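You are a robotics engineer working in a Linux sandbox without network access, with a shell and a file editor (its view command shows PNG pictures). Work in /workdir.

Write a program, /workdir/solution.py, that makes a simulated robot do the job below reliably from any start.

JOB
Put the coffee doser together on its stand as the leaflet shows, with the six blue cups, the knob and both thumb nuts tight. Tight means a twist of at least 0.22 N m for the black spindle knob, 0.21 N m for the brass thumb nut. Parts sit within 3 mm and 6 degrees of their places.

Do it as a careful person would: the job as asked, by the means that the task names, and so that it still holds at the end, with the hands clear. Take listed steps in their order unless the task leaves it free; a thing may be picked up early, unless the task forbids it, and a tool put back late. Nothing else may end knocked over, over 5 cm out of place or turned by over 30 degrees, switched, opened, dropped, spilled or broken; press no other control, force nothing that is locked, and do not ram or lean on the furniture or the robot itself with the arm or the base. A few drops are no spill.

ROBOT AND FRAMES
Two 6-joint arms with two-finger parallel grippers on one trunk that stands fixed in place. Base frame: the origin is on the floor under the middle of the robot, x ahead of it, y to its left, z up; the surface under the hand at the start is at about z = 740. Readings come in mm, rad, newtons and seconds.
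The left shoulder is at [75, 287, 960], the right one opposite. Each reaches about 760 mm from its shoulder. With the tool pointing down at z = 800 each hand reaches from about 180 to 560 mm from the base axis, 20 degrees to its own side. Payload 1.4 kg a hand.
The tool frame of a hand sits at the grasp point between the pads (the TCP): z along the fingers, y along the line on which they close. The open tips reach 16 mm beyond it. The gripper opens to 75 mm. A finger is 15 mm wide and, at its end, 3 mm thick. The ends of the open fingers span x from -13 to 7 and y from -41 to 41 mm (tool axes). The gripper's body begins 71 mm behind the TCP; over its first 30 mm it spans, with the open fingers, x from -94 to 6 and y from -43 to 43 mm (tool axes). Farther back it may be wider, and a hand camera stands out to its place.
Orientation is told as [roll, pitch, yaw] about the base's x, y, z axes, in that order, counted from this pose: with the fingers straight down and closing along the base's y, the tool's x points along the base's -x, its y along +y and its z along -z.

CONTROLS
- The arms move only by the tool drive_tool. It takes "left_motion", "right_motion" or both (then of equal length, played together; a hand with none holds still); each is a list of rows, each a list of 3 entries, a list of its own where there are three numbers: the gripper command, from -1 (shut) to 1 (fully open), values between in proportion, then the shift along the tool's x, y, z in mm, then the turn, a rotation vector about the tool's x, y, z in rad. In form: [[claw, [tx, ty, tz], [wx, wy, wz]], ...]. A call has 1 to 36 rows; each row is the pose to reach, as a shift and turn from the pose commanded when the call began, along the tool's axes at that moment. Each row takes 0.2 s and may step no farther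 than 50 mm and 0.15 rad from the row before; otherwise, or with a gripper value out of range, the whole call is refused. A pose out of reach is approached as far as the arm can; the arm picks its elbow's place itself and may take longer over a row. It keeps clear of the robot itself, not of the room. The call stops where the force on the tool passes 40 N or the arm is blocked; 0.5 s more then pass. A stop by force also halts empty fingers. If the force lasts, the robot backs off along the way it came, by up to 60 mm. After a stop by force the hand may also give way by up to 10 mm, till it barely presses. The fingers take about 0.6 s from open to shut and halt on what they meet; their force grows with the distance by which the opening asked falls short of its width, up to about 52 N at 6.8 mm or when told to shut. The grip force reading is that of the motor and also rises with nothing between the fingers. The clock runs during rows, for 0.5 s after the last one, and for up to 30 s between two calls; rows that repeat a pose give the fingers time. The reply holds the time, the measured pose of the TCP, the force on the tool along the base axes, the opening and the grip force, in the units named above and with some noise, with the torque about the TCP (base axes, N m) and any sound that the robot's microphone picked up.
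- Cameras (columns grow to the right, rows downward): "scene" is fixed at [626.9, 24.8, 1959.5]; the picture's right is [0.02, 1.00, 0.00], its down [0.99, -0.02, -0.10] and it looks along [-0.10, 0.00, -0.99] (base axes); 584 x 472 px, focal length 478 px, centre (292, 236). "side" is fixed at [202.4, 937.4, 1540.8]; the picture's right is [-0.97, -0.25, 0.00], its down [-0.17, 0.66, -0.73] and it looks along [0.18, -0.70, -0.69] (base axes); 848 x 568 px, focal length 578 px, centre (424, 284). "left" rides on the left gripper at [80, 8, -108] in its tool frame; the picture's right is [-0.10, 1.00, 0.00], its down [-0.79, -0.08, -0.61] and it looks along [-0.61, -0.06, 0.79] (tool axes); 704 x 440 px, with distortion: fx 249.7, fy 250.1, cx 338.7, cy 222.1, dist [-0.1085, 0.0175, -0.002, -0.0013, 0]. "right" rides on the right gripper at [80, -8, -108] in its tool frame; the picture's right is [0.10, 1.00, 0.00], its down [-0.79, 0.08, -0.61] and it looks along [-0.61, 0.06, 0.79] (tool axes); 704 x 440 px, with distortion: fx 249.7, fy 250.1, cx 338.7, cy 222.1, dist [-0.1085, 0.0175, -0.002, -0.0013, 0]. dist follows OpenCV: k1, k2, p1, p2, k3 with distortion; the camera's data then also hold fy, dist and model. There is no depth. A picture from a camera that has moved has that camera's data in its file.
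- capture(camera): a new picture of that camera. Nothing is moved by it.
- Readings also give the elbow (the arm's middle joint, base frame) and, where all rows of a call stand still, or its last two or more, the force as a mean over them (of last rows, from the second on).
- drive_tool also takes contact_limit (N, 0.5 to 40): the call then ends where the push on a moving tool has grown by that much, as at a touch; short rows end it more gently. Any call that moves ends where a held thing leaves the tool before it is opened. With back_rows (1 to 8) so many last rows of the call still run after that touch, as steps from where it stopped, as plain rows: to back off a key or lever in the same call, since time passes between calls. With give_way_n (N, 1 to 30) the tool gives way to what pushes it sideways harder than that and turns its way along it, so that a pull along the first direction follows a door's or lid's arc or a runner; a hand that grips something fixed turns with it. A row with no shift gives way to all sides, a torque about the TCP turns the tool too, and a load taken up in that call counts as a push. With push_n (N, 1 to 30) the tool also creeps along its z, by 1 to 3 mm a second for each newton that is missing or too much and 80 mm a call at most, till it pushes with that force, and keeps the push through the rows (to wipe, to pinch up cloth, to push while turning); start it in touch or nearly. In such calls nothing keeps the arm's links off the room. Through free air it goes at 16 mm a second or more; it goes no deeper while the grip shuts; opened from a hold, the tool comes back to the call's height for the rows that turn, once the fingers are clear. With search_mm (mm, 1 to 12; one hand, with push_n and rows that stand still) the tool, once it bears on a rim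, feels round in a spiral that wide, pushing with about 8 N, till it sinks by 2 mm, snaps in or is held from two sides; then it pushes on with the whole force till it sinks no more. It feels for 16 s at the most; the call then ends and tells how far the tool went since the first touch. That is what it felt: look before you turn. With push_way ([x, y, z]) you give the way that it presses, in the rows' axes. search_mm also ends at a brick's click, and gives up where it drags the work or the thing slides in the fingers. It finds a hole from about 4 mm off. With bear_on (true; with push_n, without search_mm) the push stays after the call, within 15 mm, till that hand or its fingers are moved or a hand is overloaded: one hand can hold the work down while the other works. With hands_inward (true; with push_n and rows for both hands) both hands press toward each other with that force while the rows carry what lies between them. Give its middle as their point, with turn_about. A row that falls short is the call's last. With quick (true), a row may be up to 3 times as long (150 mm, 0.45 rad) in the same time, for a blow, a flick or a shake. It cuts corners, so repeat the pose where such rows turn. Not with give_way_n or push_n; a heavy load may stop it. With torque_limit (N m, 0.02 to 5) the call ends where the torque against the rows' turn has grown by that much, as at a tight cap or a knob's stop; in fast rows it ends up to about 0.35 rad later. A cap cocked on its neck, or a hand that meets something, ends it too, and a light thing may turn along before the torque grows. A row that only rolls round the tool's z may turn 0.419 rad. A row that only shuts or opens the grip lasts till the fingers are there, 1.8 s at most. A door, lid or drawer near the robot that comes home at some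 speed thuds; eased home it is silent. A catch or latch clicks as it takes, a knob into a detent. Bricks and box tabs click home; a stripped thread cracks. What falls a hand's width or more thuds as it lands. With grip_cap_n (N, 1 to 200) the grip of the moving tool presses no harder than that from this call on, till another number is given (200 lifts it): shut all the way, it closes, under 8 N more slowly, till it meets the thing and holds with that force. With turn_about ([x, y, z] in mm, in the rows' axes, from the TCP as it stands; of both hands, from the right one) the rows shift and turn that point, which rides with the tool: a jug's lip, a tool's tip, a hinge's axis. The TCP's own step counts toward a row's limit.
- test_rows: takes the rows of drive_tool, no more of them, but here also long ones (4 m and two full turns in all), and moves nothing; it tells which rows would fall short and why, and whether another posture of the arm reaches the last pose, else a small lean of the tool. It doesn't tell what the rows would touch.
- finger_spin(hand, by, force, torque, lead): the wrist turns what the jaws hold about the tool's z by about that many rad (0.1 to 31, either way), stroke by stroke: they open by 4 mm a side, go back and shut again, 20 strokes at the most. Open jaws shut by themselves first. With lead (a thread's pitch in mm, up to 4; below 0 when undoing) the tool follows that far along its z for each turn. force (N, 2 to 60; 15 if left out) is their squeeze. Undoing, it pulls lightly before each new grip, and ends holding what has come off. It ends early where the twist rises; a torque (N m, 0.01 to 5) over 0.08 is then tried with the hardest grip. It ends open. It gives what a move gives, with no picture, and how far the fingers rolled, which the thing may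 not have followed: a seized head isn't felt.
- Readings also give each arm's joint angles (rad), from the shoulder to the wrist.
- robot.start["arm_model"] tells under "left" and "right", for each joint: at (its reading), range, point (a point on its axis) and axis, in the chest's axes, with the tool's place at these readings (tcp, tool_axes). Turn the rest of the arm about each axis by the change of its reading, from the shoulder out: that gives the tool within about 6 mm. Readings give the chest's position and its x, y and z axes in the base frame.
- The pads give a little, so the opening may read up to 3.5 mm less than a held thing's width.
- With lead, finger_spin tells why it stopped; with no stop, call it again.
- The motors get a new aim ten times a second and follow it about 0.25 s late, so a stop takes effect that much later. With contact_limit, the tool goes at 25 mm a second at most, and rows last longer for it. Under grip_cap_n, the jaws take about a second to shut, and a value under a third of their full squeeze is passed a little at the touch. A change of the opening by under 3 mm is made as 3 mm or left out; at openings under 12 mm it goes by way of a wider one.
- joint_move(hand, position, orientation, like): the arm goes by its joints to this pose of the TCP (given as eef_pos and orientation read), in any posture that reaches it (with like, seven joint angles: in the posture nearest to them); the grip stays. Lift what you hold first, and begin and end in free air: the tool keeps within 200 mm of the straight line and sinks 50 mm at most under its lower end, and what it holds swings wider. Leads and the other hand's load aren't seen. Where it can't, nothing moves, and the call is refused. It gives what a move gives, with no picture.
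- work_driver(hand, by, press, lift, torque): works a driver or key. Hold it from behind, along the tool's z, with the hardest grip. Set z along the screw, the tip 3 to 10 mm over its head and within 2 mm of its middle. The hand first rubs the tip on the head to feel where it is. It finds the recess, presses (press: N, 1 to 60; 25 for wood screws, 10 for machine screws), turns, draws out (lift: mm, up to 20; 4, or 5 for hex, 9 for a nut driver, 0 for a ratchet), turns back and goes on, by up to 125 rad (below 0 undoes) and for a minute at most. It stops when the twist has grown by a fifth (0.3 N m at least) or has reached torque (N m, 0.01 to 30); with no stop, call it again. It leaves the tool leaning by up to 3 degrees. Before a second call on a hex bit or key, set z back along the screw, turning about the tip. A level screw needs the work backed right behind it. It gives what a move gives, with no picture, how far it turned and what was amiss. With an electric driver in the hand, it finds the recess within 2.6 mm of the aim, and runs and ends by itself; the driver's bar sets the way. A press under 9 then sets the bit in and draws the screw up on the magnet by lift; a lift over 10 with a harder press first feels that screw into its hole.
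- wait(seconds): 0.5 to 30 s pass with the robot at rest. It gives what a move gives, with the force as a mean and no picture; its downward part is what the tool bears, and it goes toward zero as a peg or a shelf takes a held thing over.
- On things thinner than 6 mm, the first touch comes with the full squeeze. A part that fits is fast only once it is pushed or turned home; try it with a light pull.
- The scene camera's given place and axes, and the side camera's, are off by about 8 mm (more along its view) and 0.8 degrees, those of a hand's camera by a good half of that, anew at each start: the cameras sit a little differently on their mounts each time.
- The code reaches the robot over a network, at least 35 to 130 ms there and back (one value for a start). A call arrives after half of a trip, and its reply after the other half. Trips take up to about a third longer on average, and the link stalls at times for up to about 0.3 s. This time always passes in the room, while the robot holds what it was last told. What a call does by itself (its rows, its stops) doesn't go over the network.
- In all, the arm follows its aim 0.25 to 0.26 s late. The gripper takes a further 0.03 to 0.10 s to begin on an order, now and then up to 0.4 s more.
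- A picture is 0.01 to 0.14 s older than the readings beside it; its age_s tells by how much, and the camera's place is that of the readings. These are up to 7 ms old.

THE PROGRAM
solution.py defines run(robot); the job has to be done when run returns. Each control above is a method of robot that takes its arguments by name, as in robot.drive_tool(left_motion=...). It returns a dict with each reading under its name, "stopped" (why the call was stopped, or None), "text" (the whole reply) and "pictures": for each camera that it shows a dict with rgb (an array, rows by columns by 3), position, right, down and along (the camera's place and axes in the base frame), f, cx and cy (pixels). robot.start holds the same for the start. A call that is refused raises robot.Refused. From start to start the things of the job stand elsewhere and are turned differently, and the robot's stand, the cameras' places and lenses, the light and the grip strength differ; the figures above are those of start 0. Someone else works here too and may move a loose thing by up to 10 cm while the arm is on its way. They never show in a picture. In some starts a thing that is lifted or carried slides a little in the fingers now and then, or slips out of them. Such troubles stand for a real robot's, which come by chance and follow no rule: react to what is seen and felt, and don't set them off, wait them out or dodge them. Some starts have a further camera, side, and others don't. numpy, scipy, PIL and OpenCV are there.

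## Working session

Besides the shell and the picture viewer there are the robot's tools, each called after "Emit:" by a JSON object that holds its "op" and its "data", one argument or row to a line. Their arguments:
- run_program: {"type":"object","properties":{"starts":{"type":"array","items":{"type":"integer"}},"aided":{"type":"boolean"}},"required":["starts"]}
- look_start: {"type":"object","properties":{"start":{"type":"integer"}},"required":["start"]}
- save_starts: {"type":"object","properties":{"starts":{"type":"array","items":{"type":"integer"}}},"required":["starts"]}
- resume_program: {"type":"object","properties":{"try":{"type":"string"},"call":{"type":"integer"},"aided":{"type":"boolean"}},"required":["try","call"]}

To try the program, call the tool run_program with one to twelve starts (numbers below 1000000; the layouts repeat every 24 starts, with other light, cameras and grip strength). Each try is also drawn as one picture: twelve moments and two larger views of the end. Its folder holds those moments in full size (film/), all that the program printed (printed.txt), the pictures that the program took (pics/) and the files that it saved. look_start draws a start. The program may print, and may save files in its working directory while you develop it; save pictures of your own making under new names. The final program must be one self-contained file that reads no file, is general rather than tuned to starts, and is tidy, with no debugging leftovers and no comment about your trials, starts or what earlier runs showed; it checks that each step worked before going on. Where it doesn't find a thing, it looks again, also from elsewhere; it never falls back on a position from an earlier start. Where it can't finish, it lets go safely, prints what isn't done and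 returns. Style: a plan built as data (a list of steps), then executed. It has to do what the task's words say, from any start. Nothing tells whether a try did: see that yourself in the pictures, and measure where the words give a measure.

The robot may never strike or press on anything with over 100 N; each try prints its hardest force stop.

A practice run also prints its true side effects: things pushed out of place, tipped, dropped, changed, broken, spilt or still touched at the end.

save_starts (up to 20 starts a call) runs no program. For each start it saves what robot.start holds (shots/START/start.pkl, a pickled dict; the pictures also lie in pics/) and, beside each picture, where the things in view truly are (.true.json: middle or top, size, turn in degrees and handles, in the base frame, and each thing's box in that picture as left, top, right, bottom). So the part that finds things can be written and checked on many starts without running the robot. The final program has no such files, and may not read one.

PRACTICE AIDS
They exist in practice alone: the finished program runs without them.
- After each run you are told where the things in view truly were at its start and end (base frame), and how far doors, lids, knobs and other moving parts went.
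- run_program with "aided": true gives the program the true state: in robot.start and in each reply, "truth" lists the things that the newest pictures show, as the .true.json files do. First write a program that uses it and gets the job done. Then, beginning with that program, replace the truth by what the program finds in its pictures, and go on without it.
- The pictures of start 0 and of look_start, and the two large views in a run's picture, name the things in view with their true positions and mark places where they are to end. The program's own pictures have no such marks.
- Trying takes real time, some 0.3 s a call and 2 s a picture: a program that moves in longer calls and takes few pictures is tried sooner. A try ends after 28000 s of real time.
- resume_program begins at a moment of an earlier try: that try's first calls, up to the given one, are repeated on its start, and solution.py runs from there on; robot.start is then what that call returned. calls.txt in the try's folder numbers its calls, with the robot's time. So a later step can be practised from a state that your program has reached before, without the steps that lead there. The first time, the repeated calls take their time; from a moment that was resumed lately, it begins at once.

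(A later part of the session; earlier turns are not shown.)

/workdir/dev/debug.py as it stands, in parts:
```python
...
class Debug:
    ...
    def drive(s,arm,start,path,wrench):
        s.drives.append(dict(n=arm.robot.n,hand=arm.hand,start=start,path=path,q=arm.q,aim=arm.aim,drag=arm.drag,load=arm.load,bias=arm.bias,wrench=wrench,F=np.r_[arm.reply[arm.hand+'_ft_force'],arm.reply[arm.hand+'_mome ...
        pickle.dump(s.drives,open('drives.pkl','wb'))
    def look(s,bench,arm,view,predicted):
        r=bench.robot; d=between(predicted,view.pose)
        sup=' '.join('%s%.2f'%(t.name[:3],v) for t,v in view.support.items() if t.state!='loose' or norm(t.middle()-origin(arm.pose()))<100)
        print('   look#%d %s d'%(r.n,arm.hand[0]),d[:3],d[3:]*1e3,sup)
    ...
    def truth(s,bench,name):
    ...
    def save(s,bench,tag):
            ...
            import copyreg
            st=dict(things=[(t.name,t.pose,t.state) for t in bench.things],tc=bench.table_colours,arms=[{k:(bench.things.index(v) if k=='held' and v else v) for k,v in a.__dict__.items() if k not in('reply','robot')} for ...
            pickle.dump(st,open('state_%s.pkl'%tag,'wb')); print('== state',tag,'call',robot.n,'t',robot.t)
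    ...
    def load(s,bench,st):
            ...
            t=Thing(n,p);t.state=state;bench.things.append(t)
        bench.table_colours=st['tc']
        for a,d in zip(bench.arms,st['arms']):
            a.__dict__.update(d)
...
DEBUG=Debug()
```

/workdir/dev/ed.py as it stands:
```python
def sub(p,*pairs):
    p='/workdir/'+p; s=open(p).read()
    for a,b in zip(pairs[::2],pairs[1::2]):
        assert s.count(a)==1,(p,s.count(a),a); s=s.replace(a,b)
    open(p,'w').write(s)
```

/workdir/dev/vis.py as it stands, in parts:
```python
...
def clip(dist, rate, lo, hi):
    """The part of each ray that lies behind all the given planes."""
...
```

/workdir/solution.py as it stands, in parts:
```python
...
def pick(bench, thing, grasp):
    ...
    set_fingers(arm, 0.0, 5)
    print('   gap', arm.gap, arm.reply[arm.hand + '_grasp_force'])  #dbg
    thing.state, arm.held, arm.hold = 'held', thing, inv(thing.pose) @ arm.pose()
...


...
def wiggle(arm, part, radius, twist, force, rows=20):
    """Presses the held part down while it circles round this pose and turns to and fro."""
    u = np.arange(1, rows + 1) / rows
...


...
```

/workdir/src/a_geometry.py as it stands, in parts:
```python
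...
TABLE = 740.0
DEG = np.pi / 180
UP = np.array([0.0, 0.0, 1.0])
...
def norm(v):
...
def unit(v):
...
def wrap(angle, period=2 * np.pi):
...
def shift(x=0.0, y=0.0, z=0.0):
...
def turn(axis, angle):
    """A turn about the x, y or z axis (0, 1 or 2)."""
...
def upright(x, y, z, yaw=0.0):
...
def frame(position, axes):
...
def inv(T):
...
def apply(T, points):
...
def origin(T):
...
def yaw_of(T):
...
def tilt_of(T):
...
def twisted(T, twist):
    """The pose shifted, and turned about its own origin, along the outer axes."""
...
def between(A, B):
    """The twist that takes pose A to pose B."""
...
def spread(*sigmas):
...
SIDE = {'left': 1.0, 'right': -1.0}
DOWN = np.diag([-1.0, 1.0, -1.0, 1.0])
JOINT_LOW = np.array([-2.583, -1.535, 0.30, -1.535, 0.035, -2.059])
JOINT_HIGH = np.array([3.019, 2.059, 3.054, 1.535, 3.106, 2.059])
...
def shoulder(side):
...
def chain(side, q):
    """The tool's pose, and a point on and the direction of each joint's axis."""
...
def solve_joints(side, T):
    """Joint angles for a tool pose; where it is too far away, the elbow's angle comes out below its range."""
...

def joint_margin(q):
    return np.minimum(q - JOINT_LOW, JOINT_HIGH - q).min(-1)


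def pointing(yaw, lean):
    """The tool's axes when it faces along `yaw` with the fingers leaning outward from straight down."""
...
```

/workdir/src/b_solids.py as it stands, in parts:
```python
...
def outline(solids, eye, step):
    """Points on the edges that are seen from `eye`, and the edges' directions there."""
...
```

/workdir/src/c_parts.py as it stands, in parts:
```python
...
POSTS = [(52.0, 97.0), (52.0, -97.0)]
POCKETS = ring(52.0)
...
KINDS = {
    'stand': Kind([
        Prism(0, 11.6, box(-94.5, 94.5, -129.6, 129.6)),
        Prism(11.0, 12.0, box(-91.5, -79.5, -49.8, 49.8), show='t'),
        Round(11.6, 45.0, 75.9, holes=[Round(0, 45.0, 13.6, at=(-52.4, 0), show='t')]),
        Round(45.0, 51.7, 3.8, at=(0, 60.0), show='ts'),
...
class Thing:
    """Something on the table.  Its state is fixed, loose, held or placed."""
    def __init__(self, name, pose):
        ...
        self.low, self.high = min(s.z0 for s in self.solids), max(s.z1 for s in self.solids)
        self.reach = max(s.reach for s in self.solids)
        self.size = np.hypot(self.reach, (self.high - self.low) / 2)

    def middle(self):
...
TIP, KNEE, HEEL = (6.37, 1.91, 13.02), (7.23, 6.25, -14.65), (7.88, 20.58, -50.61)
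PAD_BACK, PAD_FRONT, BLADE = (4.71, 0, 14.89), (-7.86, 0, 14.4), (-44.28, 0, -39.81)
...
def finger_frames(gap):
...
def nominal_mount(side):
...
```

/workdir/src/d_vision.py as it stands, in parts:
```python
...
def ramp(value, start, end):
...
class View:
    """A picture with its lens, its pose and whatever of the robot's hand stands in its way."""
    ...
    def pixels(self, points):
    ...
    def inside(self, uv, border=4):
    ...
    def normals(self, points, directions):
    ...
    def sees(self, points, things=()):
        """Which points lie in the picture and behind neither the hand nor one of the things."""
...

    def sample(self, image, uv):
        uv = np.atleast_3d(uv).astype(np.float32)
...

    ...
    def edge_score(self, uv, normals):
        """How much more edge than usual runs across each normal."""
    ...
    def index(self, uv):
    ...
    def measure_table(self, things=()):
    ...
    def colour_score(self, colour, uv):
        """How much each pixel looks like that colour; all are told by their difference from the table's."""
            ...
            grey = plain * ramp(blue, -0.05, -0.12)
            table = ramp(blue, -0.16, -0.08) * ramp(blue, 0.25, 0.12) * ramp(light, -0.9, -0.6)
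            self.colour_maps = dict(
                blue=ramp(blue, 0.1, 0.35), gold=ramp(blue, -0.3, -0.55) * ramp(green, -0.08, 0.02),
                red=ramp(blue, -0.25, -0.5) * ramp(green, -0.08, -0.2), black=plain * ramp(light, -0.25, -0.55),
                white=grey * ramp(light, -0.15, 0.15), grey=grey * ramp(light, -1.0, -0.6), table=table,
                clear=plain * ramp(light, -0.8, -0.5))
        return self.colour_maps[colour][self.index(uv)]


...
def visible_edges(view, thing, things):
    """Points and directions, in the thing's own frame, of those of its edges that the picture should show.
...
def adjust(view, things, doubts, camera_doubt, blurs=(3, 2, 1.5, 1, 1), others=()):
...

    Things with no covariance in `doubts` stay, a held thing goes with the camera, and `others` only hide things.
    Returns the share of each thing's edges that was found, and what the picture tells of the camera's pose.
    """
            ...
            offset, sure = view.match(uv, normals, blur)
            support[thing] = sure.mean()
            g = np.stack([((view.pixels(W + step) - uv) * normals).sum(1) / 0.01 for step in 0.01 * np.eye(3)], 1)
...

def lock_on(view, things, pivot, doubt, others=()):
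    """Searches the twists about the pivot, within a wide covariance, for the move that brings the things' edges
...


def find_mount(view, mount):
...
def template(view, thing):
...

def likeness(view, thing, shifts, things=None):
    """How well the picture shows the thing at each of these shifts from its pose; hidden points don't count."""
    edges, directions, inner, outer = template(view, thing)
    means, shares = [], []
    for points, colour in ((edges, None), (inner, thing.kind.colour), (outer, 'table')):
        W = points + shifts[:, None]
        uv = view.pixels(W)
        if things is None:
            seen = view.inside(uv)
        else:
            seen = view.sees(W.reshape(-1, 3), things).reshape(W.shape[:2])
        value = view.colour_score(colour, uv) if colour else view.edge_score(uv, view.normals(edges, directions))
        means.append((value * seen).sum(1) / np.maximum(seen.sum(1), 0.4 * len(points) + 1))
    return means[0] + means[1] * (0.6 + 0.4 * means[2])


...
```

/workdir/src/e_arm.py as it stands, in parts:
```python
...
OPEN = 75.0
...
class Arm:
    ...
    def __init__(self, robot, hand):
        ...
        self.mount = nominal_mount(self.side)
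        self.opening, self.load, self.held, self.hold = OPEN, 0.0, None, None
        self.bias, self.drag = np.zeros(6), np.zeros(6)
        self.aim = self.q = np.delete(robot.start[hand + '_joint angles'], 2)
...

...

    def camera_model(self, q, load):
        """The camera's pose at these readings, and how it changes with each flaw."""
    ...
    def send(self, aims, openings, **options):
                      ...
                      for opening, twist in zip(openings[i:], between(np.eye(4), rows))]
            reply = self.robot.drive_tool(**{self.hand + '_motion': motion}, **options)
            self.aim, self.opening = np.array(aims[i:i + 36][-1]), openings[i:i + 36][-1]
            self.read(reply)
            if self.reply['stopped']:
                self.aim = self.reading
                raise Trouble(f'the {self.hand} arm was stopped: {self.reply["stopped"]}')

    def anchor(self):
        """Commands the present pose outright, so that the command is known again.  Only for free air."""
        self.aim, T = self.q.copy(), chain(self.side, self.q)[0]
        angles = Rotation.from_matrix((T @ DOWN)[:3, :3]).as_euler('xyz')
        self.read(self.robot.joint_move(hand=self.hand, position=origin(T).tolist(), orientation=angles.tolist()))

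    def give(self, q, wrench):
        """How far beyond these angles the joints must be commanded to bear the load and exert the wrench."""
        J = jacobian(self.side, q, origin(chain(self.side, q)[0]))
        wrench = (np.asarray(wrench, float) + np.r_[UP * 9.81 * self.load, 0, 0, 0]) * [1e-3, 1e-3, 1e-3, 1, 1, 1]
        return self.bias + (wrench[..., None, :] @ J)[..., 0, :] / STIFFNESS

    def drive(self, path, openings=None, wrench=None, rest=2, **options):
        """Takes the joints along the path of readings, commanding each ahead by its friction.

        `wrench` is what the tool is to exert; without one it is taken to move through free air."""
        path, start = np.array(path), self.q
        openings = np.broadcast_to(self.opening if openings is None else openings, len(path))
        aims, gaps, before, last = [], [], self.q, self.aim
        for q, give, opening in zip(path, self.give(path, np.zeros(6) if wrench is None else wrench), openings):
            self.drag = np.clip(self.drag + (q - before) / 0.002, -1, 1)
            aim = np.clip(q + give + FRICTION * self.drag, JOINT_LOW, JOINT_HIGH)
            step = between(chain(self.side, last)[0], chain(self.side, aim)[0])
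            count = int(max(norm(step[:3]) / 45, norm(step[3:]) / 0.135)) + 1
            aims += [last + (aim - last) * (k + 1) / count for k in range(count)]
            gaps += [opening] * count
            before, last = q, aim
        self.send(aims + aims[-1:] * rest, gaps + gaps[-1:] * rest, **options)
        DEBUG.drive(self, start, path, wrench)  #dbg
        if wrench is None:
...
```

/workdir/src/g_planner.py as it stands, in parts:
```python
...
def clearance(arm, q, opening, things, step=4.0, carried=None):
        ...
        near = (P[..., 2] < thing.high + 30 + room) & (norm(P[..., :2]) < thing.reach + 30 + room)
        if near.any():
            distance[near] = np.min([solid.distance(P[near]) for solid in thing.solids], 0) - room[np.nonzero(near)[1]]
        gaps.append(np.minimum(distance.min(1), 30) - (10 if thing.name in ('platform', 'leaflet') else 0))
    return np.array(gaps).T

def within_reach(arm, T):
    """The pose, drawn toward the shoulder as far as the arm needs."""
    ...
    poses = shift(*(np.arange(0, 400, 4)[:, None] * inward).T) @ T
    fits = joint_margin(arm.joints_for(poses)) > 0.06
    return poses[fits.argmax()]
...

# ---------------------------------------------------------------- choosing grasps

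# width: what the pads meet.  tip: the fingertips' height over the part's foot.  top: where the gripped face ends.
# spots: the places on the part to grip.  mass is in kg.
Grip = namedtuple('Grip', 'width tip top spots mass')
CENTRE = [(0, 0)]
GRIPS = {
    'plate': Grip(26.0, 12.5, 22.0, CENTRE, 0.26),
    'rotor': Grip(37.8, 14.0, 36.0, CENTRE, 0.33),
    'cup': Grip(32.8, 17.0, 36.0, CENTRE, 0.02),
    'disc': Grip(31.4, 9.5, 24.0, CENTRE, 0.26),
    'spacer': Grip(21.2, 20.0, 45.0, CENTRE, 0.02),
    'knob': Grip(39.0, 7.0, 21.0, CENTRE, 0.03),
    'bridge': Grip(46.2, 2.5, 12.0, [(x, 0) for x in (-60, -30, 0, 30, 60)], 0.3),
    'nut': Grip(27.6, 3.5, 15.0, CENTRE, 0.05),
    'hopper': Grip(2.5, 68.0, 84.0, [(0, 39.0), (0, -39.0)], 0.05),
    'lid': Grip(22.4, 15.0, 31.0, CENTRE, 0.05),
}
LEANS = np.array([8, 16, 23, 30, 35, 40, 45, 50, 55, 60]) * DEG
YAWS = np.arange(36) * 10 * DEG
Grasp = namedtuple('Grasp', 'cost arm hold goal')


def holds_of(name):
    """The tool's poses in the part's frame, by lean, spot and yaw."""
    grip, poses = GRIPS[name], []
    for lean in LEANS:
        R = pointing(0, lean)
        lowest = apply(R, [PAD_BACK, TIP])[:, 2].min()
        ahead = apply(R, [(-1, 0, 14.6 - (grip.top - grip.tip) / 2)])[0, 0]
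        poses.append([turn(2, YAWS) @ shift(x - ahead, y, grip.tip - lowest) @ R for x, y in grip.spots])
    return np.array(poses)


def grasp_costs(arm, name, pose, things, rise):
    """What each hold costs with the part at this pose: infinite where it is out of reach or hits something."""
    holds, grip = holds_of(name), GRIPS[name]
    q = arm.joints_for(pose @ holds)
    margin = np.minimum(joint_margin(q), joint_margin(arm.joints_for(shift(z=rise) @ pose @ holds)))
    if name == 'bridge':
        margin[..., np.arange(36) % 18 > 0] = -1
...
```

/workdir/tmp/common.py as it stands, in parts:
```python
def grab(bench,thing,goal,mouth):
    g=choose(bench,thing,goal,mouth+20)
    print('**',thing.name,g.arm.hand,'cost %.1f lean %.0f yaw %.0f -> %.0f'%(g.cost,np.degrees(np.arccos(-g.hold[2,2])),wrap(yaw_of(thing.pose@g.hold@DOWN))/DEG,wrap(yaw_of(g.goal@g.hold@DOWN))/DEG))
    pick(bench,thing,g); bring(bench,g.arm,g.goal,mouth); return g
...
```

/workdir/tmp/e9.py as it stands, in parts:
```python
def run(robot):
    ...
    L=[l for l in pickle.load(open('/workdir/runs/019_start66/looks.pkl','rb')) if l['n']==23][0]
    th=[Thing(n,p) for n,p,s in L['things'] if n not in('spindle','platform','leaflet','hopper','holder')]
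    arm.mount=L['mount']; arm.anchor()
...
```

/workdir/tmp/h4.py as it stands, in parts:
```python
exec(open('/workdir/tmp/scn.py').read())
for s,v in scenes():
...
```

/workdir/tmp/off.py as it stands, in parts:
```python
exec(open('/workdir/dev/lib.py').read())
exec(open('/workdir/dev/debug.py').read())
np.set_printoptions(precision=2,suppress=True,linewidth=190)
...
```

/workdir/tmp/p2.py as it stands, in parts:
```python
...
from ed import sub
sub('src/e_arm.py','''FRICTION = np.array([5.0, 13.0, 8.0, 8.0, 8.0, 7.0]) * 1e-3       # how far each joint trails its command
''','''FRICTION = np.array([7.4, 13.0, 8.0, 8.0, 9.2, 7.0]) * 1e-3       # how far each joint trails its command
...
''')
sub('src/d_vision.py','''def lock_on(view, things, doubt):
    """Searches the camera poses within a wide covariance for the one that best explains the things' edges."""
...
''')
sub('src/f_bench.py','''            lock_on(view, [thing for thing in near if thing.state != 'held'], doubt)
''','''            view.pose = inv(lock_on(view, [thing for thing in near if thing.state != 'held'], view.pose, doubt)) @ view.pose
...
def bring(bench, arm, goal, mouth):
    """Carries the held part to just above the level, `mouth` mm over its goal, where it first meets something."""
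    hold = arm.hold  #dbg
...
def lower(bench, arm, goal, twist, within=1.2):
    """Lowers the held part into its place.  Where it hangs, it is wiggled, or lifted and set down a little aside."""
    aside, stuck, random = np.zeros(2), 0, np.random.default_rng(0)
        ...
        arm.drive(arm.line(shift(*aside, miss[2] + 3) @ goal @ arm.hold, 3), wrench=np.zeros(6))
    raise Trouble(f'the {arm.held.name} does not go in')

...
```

```bash
cd /workdir && python3 - <<'E'
exec(open('dev/ed.py').read())
sub('src/d_vision.py',"""            table = ramp(blue, -0.16, -0.08) * ramp(blue, 0.25, 0.12) * ramp(light, -0.9, -0.6)
""","""            table = ramp(blue, -0.16, -0.08) * ramp(blue, 0.25, 0.12) * ramp(light, -0.9, -0.6)
""","""table=table,
                clear=plain * ramp(light, -0.8, -0.5))""","""table=table,
                clear=table, light=light)""",
"""    means, shares = [], []
    for points, colour in ((edges, None), (inner, thing.kind.colour), (outer, 'table')):
        W = points + shifts[:, None]
        uv = view.pixels(W)
        if things is None:
            seen = view.inside(uv)
        else:
            seen = view.sees(W.reshape(-1, 3), things).reshape(W.shape[:2])
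        value = view.colour_score(colour, uv) if colour else view.edge_score(uv, view.normals(edges, directions))
        means.append((value * seen).sum(1) / np.maximum(seen.sum(1), 0.4 * len(points) + 1))
    return means[0] + means[1] * (0.6 + 0.4 * means[2])
""","""    (edges_at, edges_seen), (inner_at, inner_seen), (outer_at, outer_seen) = (
        view.sight(points + shifts[:, None], things) for points in (edges, inner, outer))
    colour, table = view.colour_score(thing.kind.colour, inner_at), view.colour_score('table', outer_at)
    if thing.kind.colour == 'clear':
        around = (view.colour_score('light', outer_at) * table).sum(1) / (table.sum(1) + 1e-6)
        colour = 1.6 * colour * ramp(around[:, None] - view.colour_score('light', inner_at), 0.03, 0.12)
    edge = view.edge_score(edges_at, view.normals(edges, directions))
    return seen_mean(edge, edges_seen) + seen_mean(colour, inner_seen) * (0.6 + 0.4 * seen_mean(table, outer_seen))
""","""def likeness(view""","""def seen_mean(values, seen):
    return (values * seen).sum(1) / np.maximum(seen.sum(1), 0.4 * seen.shape[1] + 1)


def likeness(view""","""    def sample(self""","""    def sight(self, points, things):
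        \"\"\"The pixels of a block of points, and which of them are seen; with `things` None, nothing hides them.\"\"\"
        uv = self.pixels(points)
        return uv, self.inside(uv) if things is None else self.sees(points.reshape(-1, 3), things).reshape(uv.shape[:-1])

    def sample(self""")
E
cat > tmp/h5.py <<'E'
exec(open('/workdir/tmp/scn.py').read())
for s,v in scenes():
    th=aligned(s,v); h=[t for t in th if t.name=='hopper'][0]; ho=[t for t in th if t.name=='holder'][0]; S=[t for t in th if t.name=='stand'][0]
    ho.pose=S.pose@shift(60,-290)
    oth=[t for t in th if t is not h]+[Thing('platform',np.eye(4))]
    r=search(v,'hopper',shift(z=TABLE),grid(*WORK_AREA,4),[0.],oth,2)
    hin=Thing('hopper',ho.pose@shift(z=6)); polish(v,hin,oth,False); e,d,_,_=template(v,hin)
    rh=search(v,'holder',shift(z=TABLE),grid(*WORK_AREA,4),[0.],[t for t in oth if t is not ho],2)
    f=lambda r,t:' '.join('%.2f/%3d'%(a,norm((origin(b.pose)-origin(t.pose))[:2])) for a,b in r)
    print('%2d'%s,int(h.pose[2,3]-740),'table',f(r,h),'| in: edge %.2f sup %.2f off %.0f'%(v.edge_score(v.pixels(e),v.normals(e,d)).mean(),adjust(v,[hin],{},STILL,(1,))[0].get(hin,0),norm((origin(hin.pose)-origin(ho.pose))[:2])),'| holder',f(rh,ho))
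E
python3 tmp/h5.py 2>&1 | grep -v Warn | head -60
```

```text
49 0 table 1.90/  0 1.09/466 | in: edge 0.23 sup 0.36 off 2 | holder 2.15/  1 1.03/758
50 0 table 2.22/  0 1.04/366 | in: edge 0.08 sup 0.29 off 2 | holder 2.16/  2 1.31/528
51 0 table 2.26/  0 1.00/406 | in: edge 0.12 sup 0.30 off 3 | holder 2.17/  0 1.29/526
54 0 table 2.63/  1 1.30/251 | in: edge 0.14 sup 0.37 off 4 | holder 2.26/  3 1.29/516
55 0 table 2.76/  1 1.85/ 24 | in: edge 0.34 sup 0.44 off 2 | holder 2.22/  1 1.32/484
56 0 table 2.18/  2 1.29/197 | in: edge 0.40 sup 0.43 off 0 | holder 2.06/  1 1.30/521
60 6 table 1.56/  6 1.26/ 25 | in: edge 0.62 sup 0.66 off 5 | holder 1.39/  0 1.26/496
61 6 table 1.72/  1 1.29/209 | in: edge 1.09 sup 0.82 off 2 | holder 1.59/553 1.34/  1
62 0 table 2.71/  2 1.41/ 22 | in: edge 0.03 sup 0.42 off 3 | holder 2.22/  2 1.15/652
66 6 table 1.24/  4 1.22/ 30 | in: edge 0.44 sup 0.60 off 2 | holder 1.26/  1 1.22/538
67 0 table 1.69/  1 1.27/335 | in: edge 0.35 sup 0.39 off 6 | holder 2.24/  2 1.13/558
70 6 table 1.42/  2 1.23/578 | in: edge 0.64 sup 0.56 off 0 | holder 1.46/  0 1.28/241
 0 0 table 2.35/  1 1.44/218 | in: edge 0.50 sup 0.57 off 4 | holder 2.29/  0 1.20/ 26
 1 0 table 1.77/  1 1.24/375 | in: edge 0.38 sup 0.34 off 9 | holder 2.17/  1 1.22/572
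 2 0 table 2.12/  0 1.15/ 28 | in: edge 0.49 sup 0.43 off 3 | holder 1.39/  1 1.23/432
 3 0 table 2.40/  0 0.96/311 | in: edge 0.27 sup 0.40 off 6 | holder 2.26/  0 1.23/ 21
 4 6 table 1.80/  2 1.68/253 | in: edge 1.01 sup 0.79 off 2 | holder 1.59/  1 1.19/416
 5 6 table 1.85/  1 1.31/134 | in: edge 1.01 sup 0.79 off 1 | holder 1.59/  0 1.26/896
 6 0 table 2.42/  1 1.43/554 | in: edge 0.30 sup 0.40 off 2 | holder 2.35/  2 1.25/857
 7 0 table 1.79/  0 1.35/ 35 | in: edge 0.42 sup 0.39 off 4 | holder 1.96/  1 1.39/771
 8 0 table 1.86/  1 1.23/358 | in: edge 0.39 sup 0.49 off 5 | holder 2.17/  2 1.53/414
 9 6 table 1.70/  0 1.63/ 76 | in: edge 1.07 sup 0.79 off 1 | holder 1.23/855 1.21/571
10 0 table 1.32/  5 1.29/285 | in: edge 0.04 sup 0.13 off 2 | holder 1.31/424 1.15/409
11 0 table 1.46/  3 1.28/ 19 | in: edge 0.22 sup 0.31 off 3 | holder 1.91/  1 1.41/861
12 6 table 1.31/  3 1.29/526 | in: edge 0.66 sup 0.70 off 1 | holder 1.43/  0 1.22/382
13 6 table 1.28/  6 1.25/154 | in: edge 0.68 sup 0.73 off 2 | holder 1.49/551 1.24/456
14 0 table 2.90/  2 1.46/297 | in: edge 0.08 sup 0.41 off 1 | holder 2.62/  2 1.32/ 21
15 0 table 1.64/  6 1.57/470 | in: edge 0.22 sup 0.37 off 5 | holder 1.98/  0 1.33/570
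16 0 table 2.20/  0 1.37/ 31 | in: edge 0.15 sup 0.33 off 2 | holder 2.19/  0 1.21/867
17 0 table 2.33/  2 1.47/ 47 | in: edge 0.32 sup 0.35 off 10 | holder 2.19/  1 1.11/867
18 6 table 1.58/  4 1.18/133 | in: edge 0.78 sup 0.67 off 3 | holder 1.43/  0 1.42/878
19 0 table 1.64/  1 1.52/395 | in: edge 0.03 sup 0.31 off 1 | holder 2.20/  1 1.21/851
20 0 table 2.10/  2 1.32/199 | in: edge 0.35 sup 0.35 off 3 | holder 2.28/  0 1.21/136
21 0 table 2.03/220 1.80/  2 | in: edge 0.31 sup 0.41 off 6 | holder 2.18/  2 1.45/588
22 6 table 1.33/  2 1.14/241 | in: edge 0.50 sup 0.62 off 1 | holder 1.28/225 1.18/247
23 0 table 2.18/  0 1.45/485 | in: edge 0.36 sup 0.51 off 2 | holder 2.26/  1 1.38/448
24 0 table 2.00/  2 1.28/248 | in: edge 0.06 sup 0.30 off 2 | holder 2.19/  1 1.19/225
25 0 table 2.46/  0 1.27/ 21 | in: edge 0.21 sup 0.34 off 2 | holder 2.41/  1 1.29/886
26 0 table 2.89/  1 1.45/324 | in: edge 0.10 sup 0.36 off 3 | holder 2.29/  1 1.21/ 25
27 0 table 2.42/  0 1.10/251 | in: edge 0.34 sup 0.36 off 5 | holder 2.21/  0 1.36/606
28 6 table 1.23/  2 1.20/538 | in: edge 0.76 sup 0.76 off 0 | holder 1.63/  2 1.41/534
29 6 table 1.67/  2 1.51/337 | in: edge 0.76 sup 0.67 off 1 | holder 1.33/  1 1.30/520
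30 0 table 2.58/  1 1.32/192 | in: edge 0.06 sup 0.35 off 2 | holder 2.25/  3 1.31/515
31 0 table 1.40/  1 1.27/318 | in: edge 0.37 sup 0.40 off 6 | holder 1.30/  0 1.22/579
32 0 table 1.82/  1 1.44/355 | in: edge 0.39 sup 0.38 off 3 | holder 2.18/  1 1.32/829
33 6 table 1.22/121 1.17/319 | in: edge 0.64 sup 0.66 off 1 | holder 1.29/  0 1.13/812
34 0 table 2.30/  1 1.43/111 | in: edge 0.27 sup 0.34 off 3 | holder 2.47/  1 1.42/890
35 0 table 2.10/  1 1.35/157 | in: edge 0.20 sup 0.38 off 4 | holder 2.04/  0 1.13/ 23
36 6 table 1.28/  5 1.05/523 | in: edge 0.36 sup 0.51 off 3 | holder 1.17/  0 1.10/484
37 6 table 1.72/  3 1.52/ 58 | in: edge 0.95 sup 0.73 off 2 | holder 1.50/553 1.21/364
38 0 table 2.65/  2 1.33/296 | in: edge 0.40 sup 0.43 off 5 | holder 2.49/  2 1.20/419
39 0 table 1.37/  2 1.22/178 | in: edge 0.26 sup 0.29 off 3 | holder 1.97/  1 1.22/417
40 0 table 2.21/  1 1.49/228 | in: edge 0.29 sup 0.33 off 3 | holder 2.22/  0 1.35/730
41 0 table 2.59/  1 1.18/201 | in: edge 0.15 sup 0.35 off 3 | holder 2.24/  0 1.15/545
42 6 table 1.47/  1 1.05/298 | in: edge 0.62 sup 0.70 off 1 | holder 1.55/465 1.34/447
43 0 table 1.54/  1 1.43/321 | in: edge 0.12 sup 0.36 off 1 | holder 2.27/  1 1.31/556
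```

```bash
cd /workdir && ls pics | head; cat > tmp/l1.py <<'E'
exec(open('/workdir/tmp/off.py').read())
best=[]
for r in ('016_start0','019_start60','019_start55','019_start49','019_start67'):
  for v,th in views(r):
    L=[t for t in th if t.name=='leaflet'][0]
    a,b=np.meshgrid(np.linspace(0,1,1400),np.linspace(1,0,1000))
    P=apply(L.pose,np.stack([151*b,5+260*b,-210+420*a],-1).reshape(-1,3))
    vis=v.sees(P[::997]).mean(); d=norm(L.middle()-origin(v.pose)); best.append((vis/d**1.0*np.sqrt(v.gx.var()),r,v.n,v,P))
best.sort(key=lambda b:-b[0]); ims=[]
for s,r,n,v,P in best[:2]:
    uv=v.pixels(P).reshape(1000,1400,2).astype(np.float32); print(r,n)
    ims.append(cv2.resize(cv2.remap(v.rgb,uv[...,0],uv[...,1],cv2.INTER_CUBIC).clip(0,255).astype(np.uint8),(980,700)))
Image.fromarray(np.hstack(ims)).save('tmp/a.png')
E
python3 tmp/l1.py
```

```text
bash:  3970 Killed                     python3 tmp/l1.py
```

View /workdir/tmp/a.png

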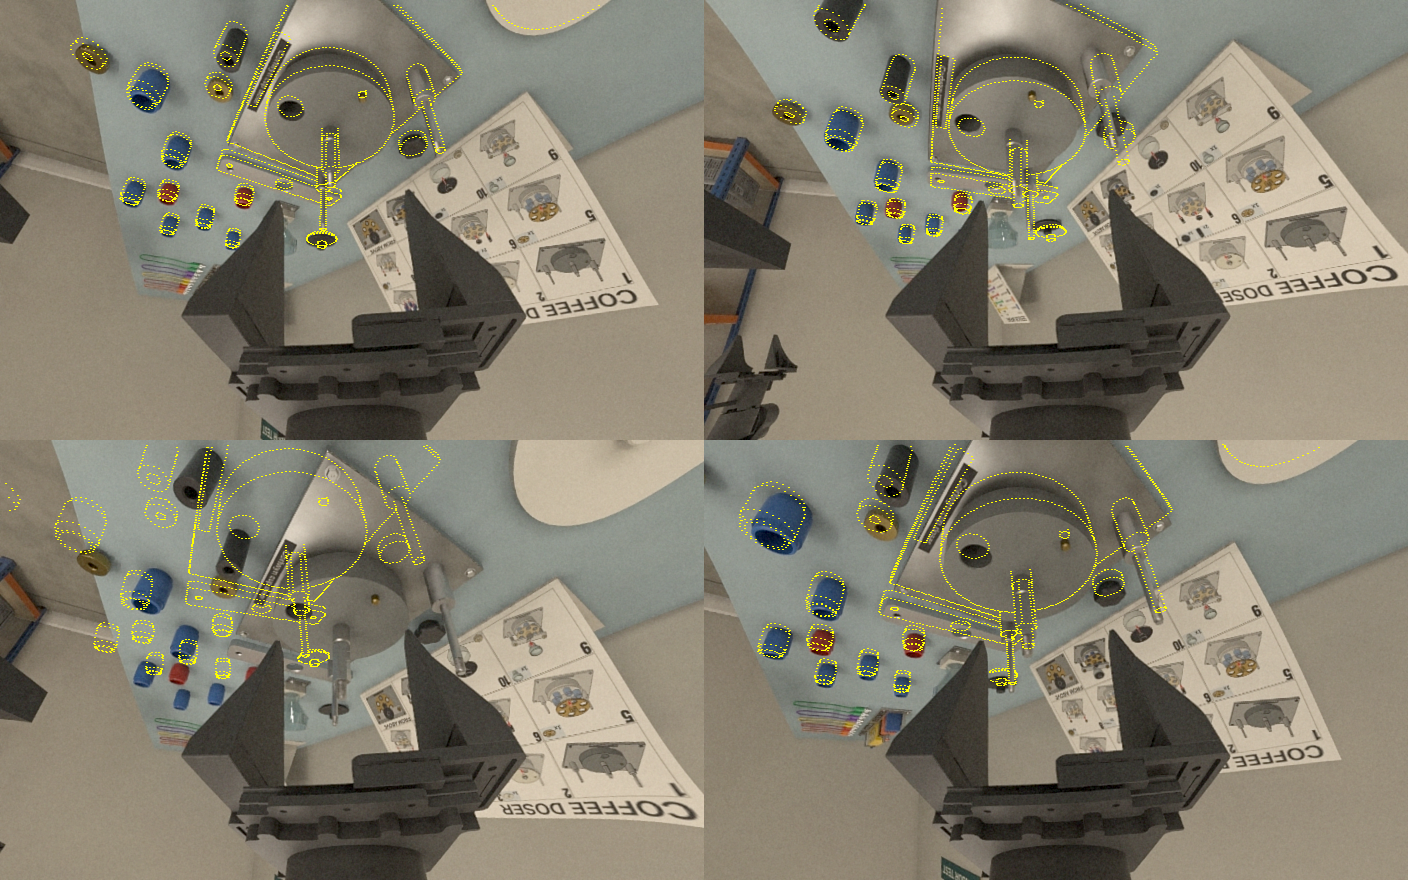

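```bash
cd /workdir && cat > tmp/l1.py <<'E'
exec(open('/workdir/tmp/off.py').read())
best=[]
def pts(L,n,m):
    a,b=np.meshgrid(np.linspace(0,1,n),np.linspace(1,0,m))
    return apply(L.pose,np.stack([151*b,5+260*b,-210+420*a],-1).reshape(-1,3))
for r in ('016_start0','019_start60','019_start55','019_start49','019_start67'):
  for v,th in views(r):
    L=[t for t in th if t.name=='leaflet'][0]
    vis=v.sees(pts(L,30,20)).mean(); d=norm(L.middle()-origin(v.pose)); best.append((vis**2/d*np.sqrt(v.gx.var()),r,v.n,v,L)); best.sort(key=lambda b:-b[0]); best=best[:2]
ims=[]
for s,r,n,v,L in best:
    uv=v.pixels(pts(L,980,700)).reshape(700,980,2).astype(np.float32); print(r,n)
    ims.append(cv2.remap(v.rgb,uv[...,0],uv[...,1],cv2.INTER_CUBIC).clip(0,255).astype(np.uint8))
Image.fromarray(np.hstack(ims)).save('tmp/a.png')
E
python3 tmp/l1.py
```

```text
019_start67 35
019_start60 35
```

View /workdir/tmp/a.png

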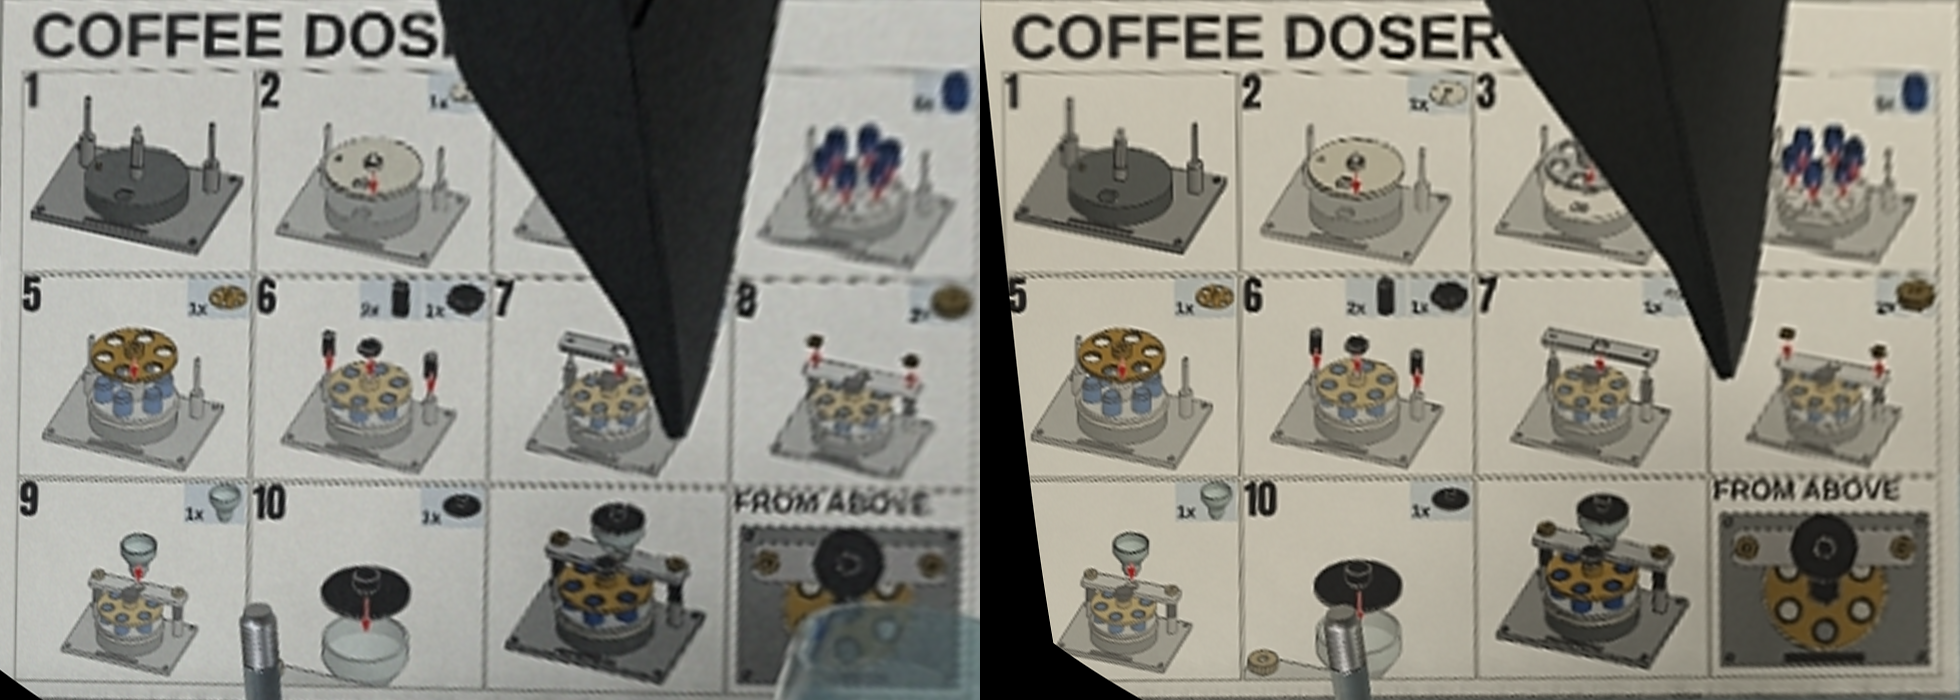

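```bash
cd /workdir && python3 - <<'E'
exec(open('dev/ed.py').read())
sub('src/a_geometry.py',"""def joint_margin(q):
    return np.minimum(q - JOINT_LOW, JOINT_HIGH - q).min(-1)
""","""def joint_margin(q):
    \"\"\"How far the joints are from their limits, and the elbow from being straight.\"\"\"
    return np.minimum(np.minimum(q - JOINT_LOW, JOINT_HIGH - q).min(-1), 0.6 * (q[..., 2] - 0.42))
""")
sub('src/c_parts.py',"""        self.reach = max(s.reach for s in self.solids)
""","""        self.reach, self.waist = max((s.reach, s.z0) for s in self.solids)
""")
sub('src/e_arm.py',"""    def camera_model(self""","""    def true_joints(self, q):
        T = self.pose_at(q)
        T[..., :3, 3] = origin(chain(self.side, q)[0])
        return solve_joints(self.side, T)

    def margin(self, q):
        return np.minimum(joint_margin(q), joint_margin(self.true_joints(q)))

    def camera_model(self""",
"""            reply = self.robot.drive_tool(**{self.hand + '_motion': motion}, **options)
""","""            try:
                reply = self.robot.drive_tool(**{self.hand + '_motion': motion}, **options)
            except self.robot.Refused as refusal:
                raise Trouble(f'a move of the {self.hand} arm was refused: {refusal}')
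""",
"""                raise Trouble(f'the {self.hand} arm was stopped: {self.reply["stopped"]}')
""","""                raise Trouble(f'the {self.hand} arm was stopped: {self.reply["stopped"]}')
            if self.held and not self.grips():
                raise Trouble(f'the {self.held.name} has slipped out')

    def grips(self):
        return self.gap > self.least_gap

    def set_fingers(self, opening):
        self.send([self.aim] * 3, [opening] * 3)

    def rest(self, seconds):
        self.read(self.robot.wait(seconds=seconds))
""",
"""        self.opening, self.load, self.held, self.hold = OPEN, 0.0, None, None
""","""        self.opening, self.load, self.held, self.hold, self.least_gap = OPEN, 0.0, None, None, 0.0
""",
"""    def drive(self, path, openings=None, wrench=None, rest=2, **options):
        \"\"\"Takes the joints along the path of readings, commanding each ahead by its friction.

        `wrench` is what the tool is to exert; without one it is taken to move through free air.\"\"\"
        path, start = np.array(path), self.q
        openings = np.broadcast_to(self.opening if openings is None else openings, len(path))
        aims, gaps, before, last = [], [], self.q, self.aim
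        for q, give, opening in zip(path, self.give(path, np.zeros(6) if wrench is None else wrench), openings):
            self.drag = np.clip(self.drag + (q - before) / 0.002, -1, 1)
            aim = np.clip(q + give + FRICTION * self.drag, JOINT_LOW, JOINT_HIGH)
            step = between(chain(self.side, last)[0], chain(self.side, aim)[0])
            count = int(max(norm(step[:3]) / 45, norm(step[3:]) / 0.135)) + 1
            aims += [last + (aim - last) * (k + 1) / count for k in range(count)]
            gaps += [opening] * count
            before, last = q, aim
        self.send(aims + aims[-1:] * rest, gaps + gaps[-1:] * rest, **options)
""","""    def drive(self, path, opening=None, wrench=None, rest=2, **options):
        \"\"\"Sets the fingers, then takes the joints along the path of readings, commanding each ahead by its friction.

        `wrench` is what the tool is to exert; without one it is taken to move through free air.  Where the elbow's
        true angle parts from its reading, as near full stretch, the arm goes slowly so that the hand keeps its way.\"\"\"
        path, start = np.array(path), self.q
        opening = self.opening if opening is None else opening
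        aims, before, last = [self.aim] * (opening != self.opening), self.q, self.aim
        stops = np.vstack([start, path])
        drifts = np.abs(np.diff((self.true_joints(stops) - stops)[:, 2]))
        for q, give, drift in zip(path, self.give(path, np.zeros(6) if wrench is None else wrench), drifts):
            self.drag = np.clip(self.drag + (q - before) / 0.002, -1, 1)
            aim = np.clip(q + give + FRICTION * self.drag, JOINT_LOW, JOINT_HIGH)
            step = between(chain(self.side, last)[0], chain(self.side, aim)[0])
            count = int(max(norm(step[:3]) / 45, norm(step[3:]) / 0.14, drift / 0.01)) + 1
            aims += [last + (aim - last) * (k + 1) / count for k in range(count)]
            before, last = q, aim
        self.send(aims + [last] * rest, [opening] * (len(aims) + rest), **options)
""")
sub('src/d_vision.py',"""    Returns the share of each thing's edges that was found, and what the picture tells of the camera's pose.""",
"""    Returns how surely each point on each thing's edges was found, and what the picture tells of the camera's pose.""",
"support[thing] = sure.mean()","support[thing] = sure",
"""def lock_on(view""","""def share(support, things):
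    \"\"\"The share of these things' edges that was found.\"\"\"
    sure = np.concatenate([support.get(thing, []) for thing in things])
    return sure.mean() if len(sure) else 0.0


def lock_on(view""")
E
cat > src/f_bench.py <<'E'


# ---------------------------------------------------------------- looking at the bench

WORK_AREA = (150, 860, -620, 690)
SURE = {'stand': 1.2, 'leaflet': 1.0, 'holder': 1.75, 'hopper': 1.3}
DOUBTS = {'loose': spread(3, 3, 0, 0, 0, 0.04), 'placed': spread(0.4, 0.4, 0.3, 0.003, 0.003, 0.02),
          'held': spread(0.8, 0.8, 0.8, 0.015, 0.015, 0.02)}
SLIDE = spread(5, 0.5, 5, 0.01, 0.1, 0.01)
ASTRAY = spread(10, 10, 10, 0.035, 0.035, 0.02)
Fit = namedtuple('Fit', 'quality camera poses support information')


def sure(name):
    """The score from which such a thing counts as seen."""
    return SURE.get(name, 1.8)


class Bench:
    """What is known of the things on the table, and the ways of finding it out."""

    def __init__(self, robot):
        self.robot, self.things, self.table_colours = robot, [], {}
        self.arms = [Arm(robot, hand) for hand in SIDE]
        self.scene_pose, self.doubted = None, set()

    def all(self, name, state=None):
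        return [thing for thing in self.things if thing.name == name and state in (None, thing.state)]

    def one(self, name):
        return self.all(name)[0]

    def others(self, thing):
        return [other for other in self.things if other is not thing]

    def picture(self, camera):
        view = View(self.robot.capture(camera=camera)['pictures'][camera])
        view.table_colour = self.table_colours.get(camera)
        return view

    # ---- the scene camera

    def overview(self):
        view = self.picture('scene')
        if self.scene_pose is None:
            view.table_colour = self.table_colours['scene'] = view.measure_table()
        else:
            view.pose = self.scene_pose
            known = [thing for thing in self.things if thing.name in GRIPS or thing.name == 'stand']
            adjust(view, known, {}, spread(4, 4, 4, 0.004, 0.004, 0.004), (2, 1.5, 1, 1))
        self.scene_pose = view.pose
        return view

    def find(self, view, name, spots, count=1, without=None):
        """Things of this kind that the picture shows on the table, besides the known ones."""
        things = self.others(without)
        rest, yaws = shift(z=TABLE), [0.0]
        if name == 'leaflet':
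            rest, yaws = rest @ turn(0, np.pi / 2), np.arange(-12, 13, 3) * DEG
        elif name == 'stand':
            yaws = np.arange(-8, 9, 4) * DEG
        elif name == 'bridge':
            yaws = np.arange(0, 180, 6) * DEG
        found = search(view, name, rest, spots, yaws, things, 3 if name == 'hopper' else count)
        if name == 'hopper' and not self.all('holder'):
            hints = found + search(view, 'holder', rest, spots, yaws, things, 3)
            found += [self.hopper_in_holder(view, origin(hint.pose), things) for _, hint in hints]
        found.sort(key=lambda f: -f[0])
        print('   find', name, [(round(float(s), 2), origin(t.pose).round(1).tolist()) for s, t in found[:count + 1]])  #dbg
        return [thing for score, thing in found[:count] if score > sure(name)]

    def hopper_in_holder(self, view, place, things):
        """The hopper and the holder under it show only dimly, so they are scored together."""
        hopper = Thing('hopper', shift(*place[:2], TABLE + 6))
        score = polish(view, hopper, things, False)
        holder = Thing('holder', upright(*origin(hopper.pose)[:2], TABLE, yaw_of(self.one('stand').pose)))
        return score + polish(view, holder, things, False) - 0.8, hopper

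    def take_stock(self, view, area=WORK_AREA):
        """Looks for whatever is still missing."""
        for name, kind in KINDS.items():
            if len(self.all(name)) < kind.count:
                spots = grid(*area, 7 if name in ('bridge', 'leaflet') else 4)
                self.things += self.find(view, name, spots, kind.count - len(self.all(name)))

    def survey(self):
        """Follows the loose things in a picture of the scene, forgets those that are gone and looks for them anew."""
        view = self.overview()
        for thing in [thing for thing in self.things if thing.state == 'loose']:
            probe = Thing(thing.name, thing.pose)
            if polish(view, probe, self.others(thing), False) < sure(thing.name) - 0.25:
                print('   gone', thing.name, origin(thing.pose))  #dbg
                self.things.remove(thing)
            elif norm(origin(probe.pose) - origin(thing.pose)) > 5:
                thing.pose = probe.pose
        self.take_stock(view)
        return view

    # ---- the hands' cameras

    def hand_view(self, arm):
        view = self.picture(arm.hand)
        view.mount, view.gap, view.pose = arm.mount, arm.gap, arm.pose() @ arm.mount
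        return view

    def shows(self, view, thing):
        """Whether the picture shows the thing where it is thought to be; None if too little of it is in sight."""
        things = self.others(thing)
        if len(visible_edges(view, thing, things)[0]) < 0.3 * len(visible_edges(view, thing, None)[0]) + 4:
            return None
        found = share(adjust(view, [thing], {}, STILL, (1,), things)[0], [thing])
        score = likeness(view, thing, np.zeros((1, 3)), things)[0] + 3 * found
        if score < 2.6: print('   shows', thing.name, round(score, 2), round(found, 2))  #dbg
        return bool(score > (1.7 if thing.name == 'hopper' else 2.25))

    def follow_slide(self, arm, view):
        """Finds the held thing anew if it has slid between the pads."""
        tool, fits = view.pose @ inv(arm.mount), []
        axes = np.kron(np.eye(2), tool[:3, :3])
        arm.held.pose = tool @ inv(arm.hold)
        for move in (np.eye(4), lock_on(view, [arm.held], tool, axes @ SLIDE @ axes.T)):
            probe = Thing(arm.held.name, move @ arm.held.pose)
            fits.append((share(adjust(view, [probe], {probe: DOUBTS['held']}, STILL, (2, 1.5, 1, 1))[0], [probe]), probe.pose))
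        print('   slide', fits[0][0], fits[1][0], between(fits[0][1], fits[1][1]) * [1, 1, 1, 1e3, 1e3, 1e3]) if fits[1][0] > fits[0][0] + 0.03 else 0  #dbg
        if fits[1][0] > fits[0][0] + 0.08:
            arm.hold = inv(fits[1][1]) @ tool

    def fit_view(self, arm, view, doubts, doubt):
        """Fits the camera and the things near it to the picture, and leaves all as it was."""
        camera = view.pose
        near = [thing for thing in self.things if thing.name not in ('leaflet', 'platform', 'holder')
                and norm(thing.middle() - origin(camera)) < 330 + 2 * thing.size]
        doubts = {**{thing: DOUBTS[thing.state] for thing in near if thing.state in DOUBTS}, **doubts}
        before = {thing: thing.pose for thing in near}
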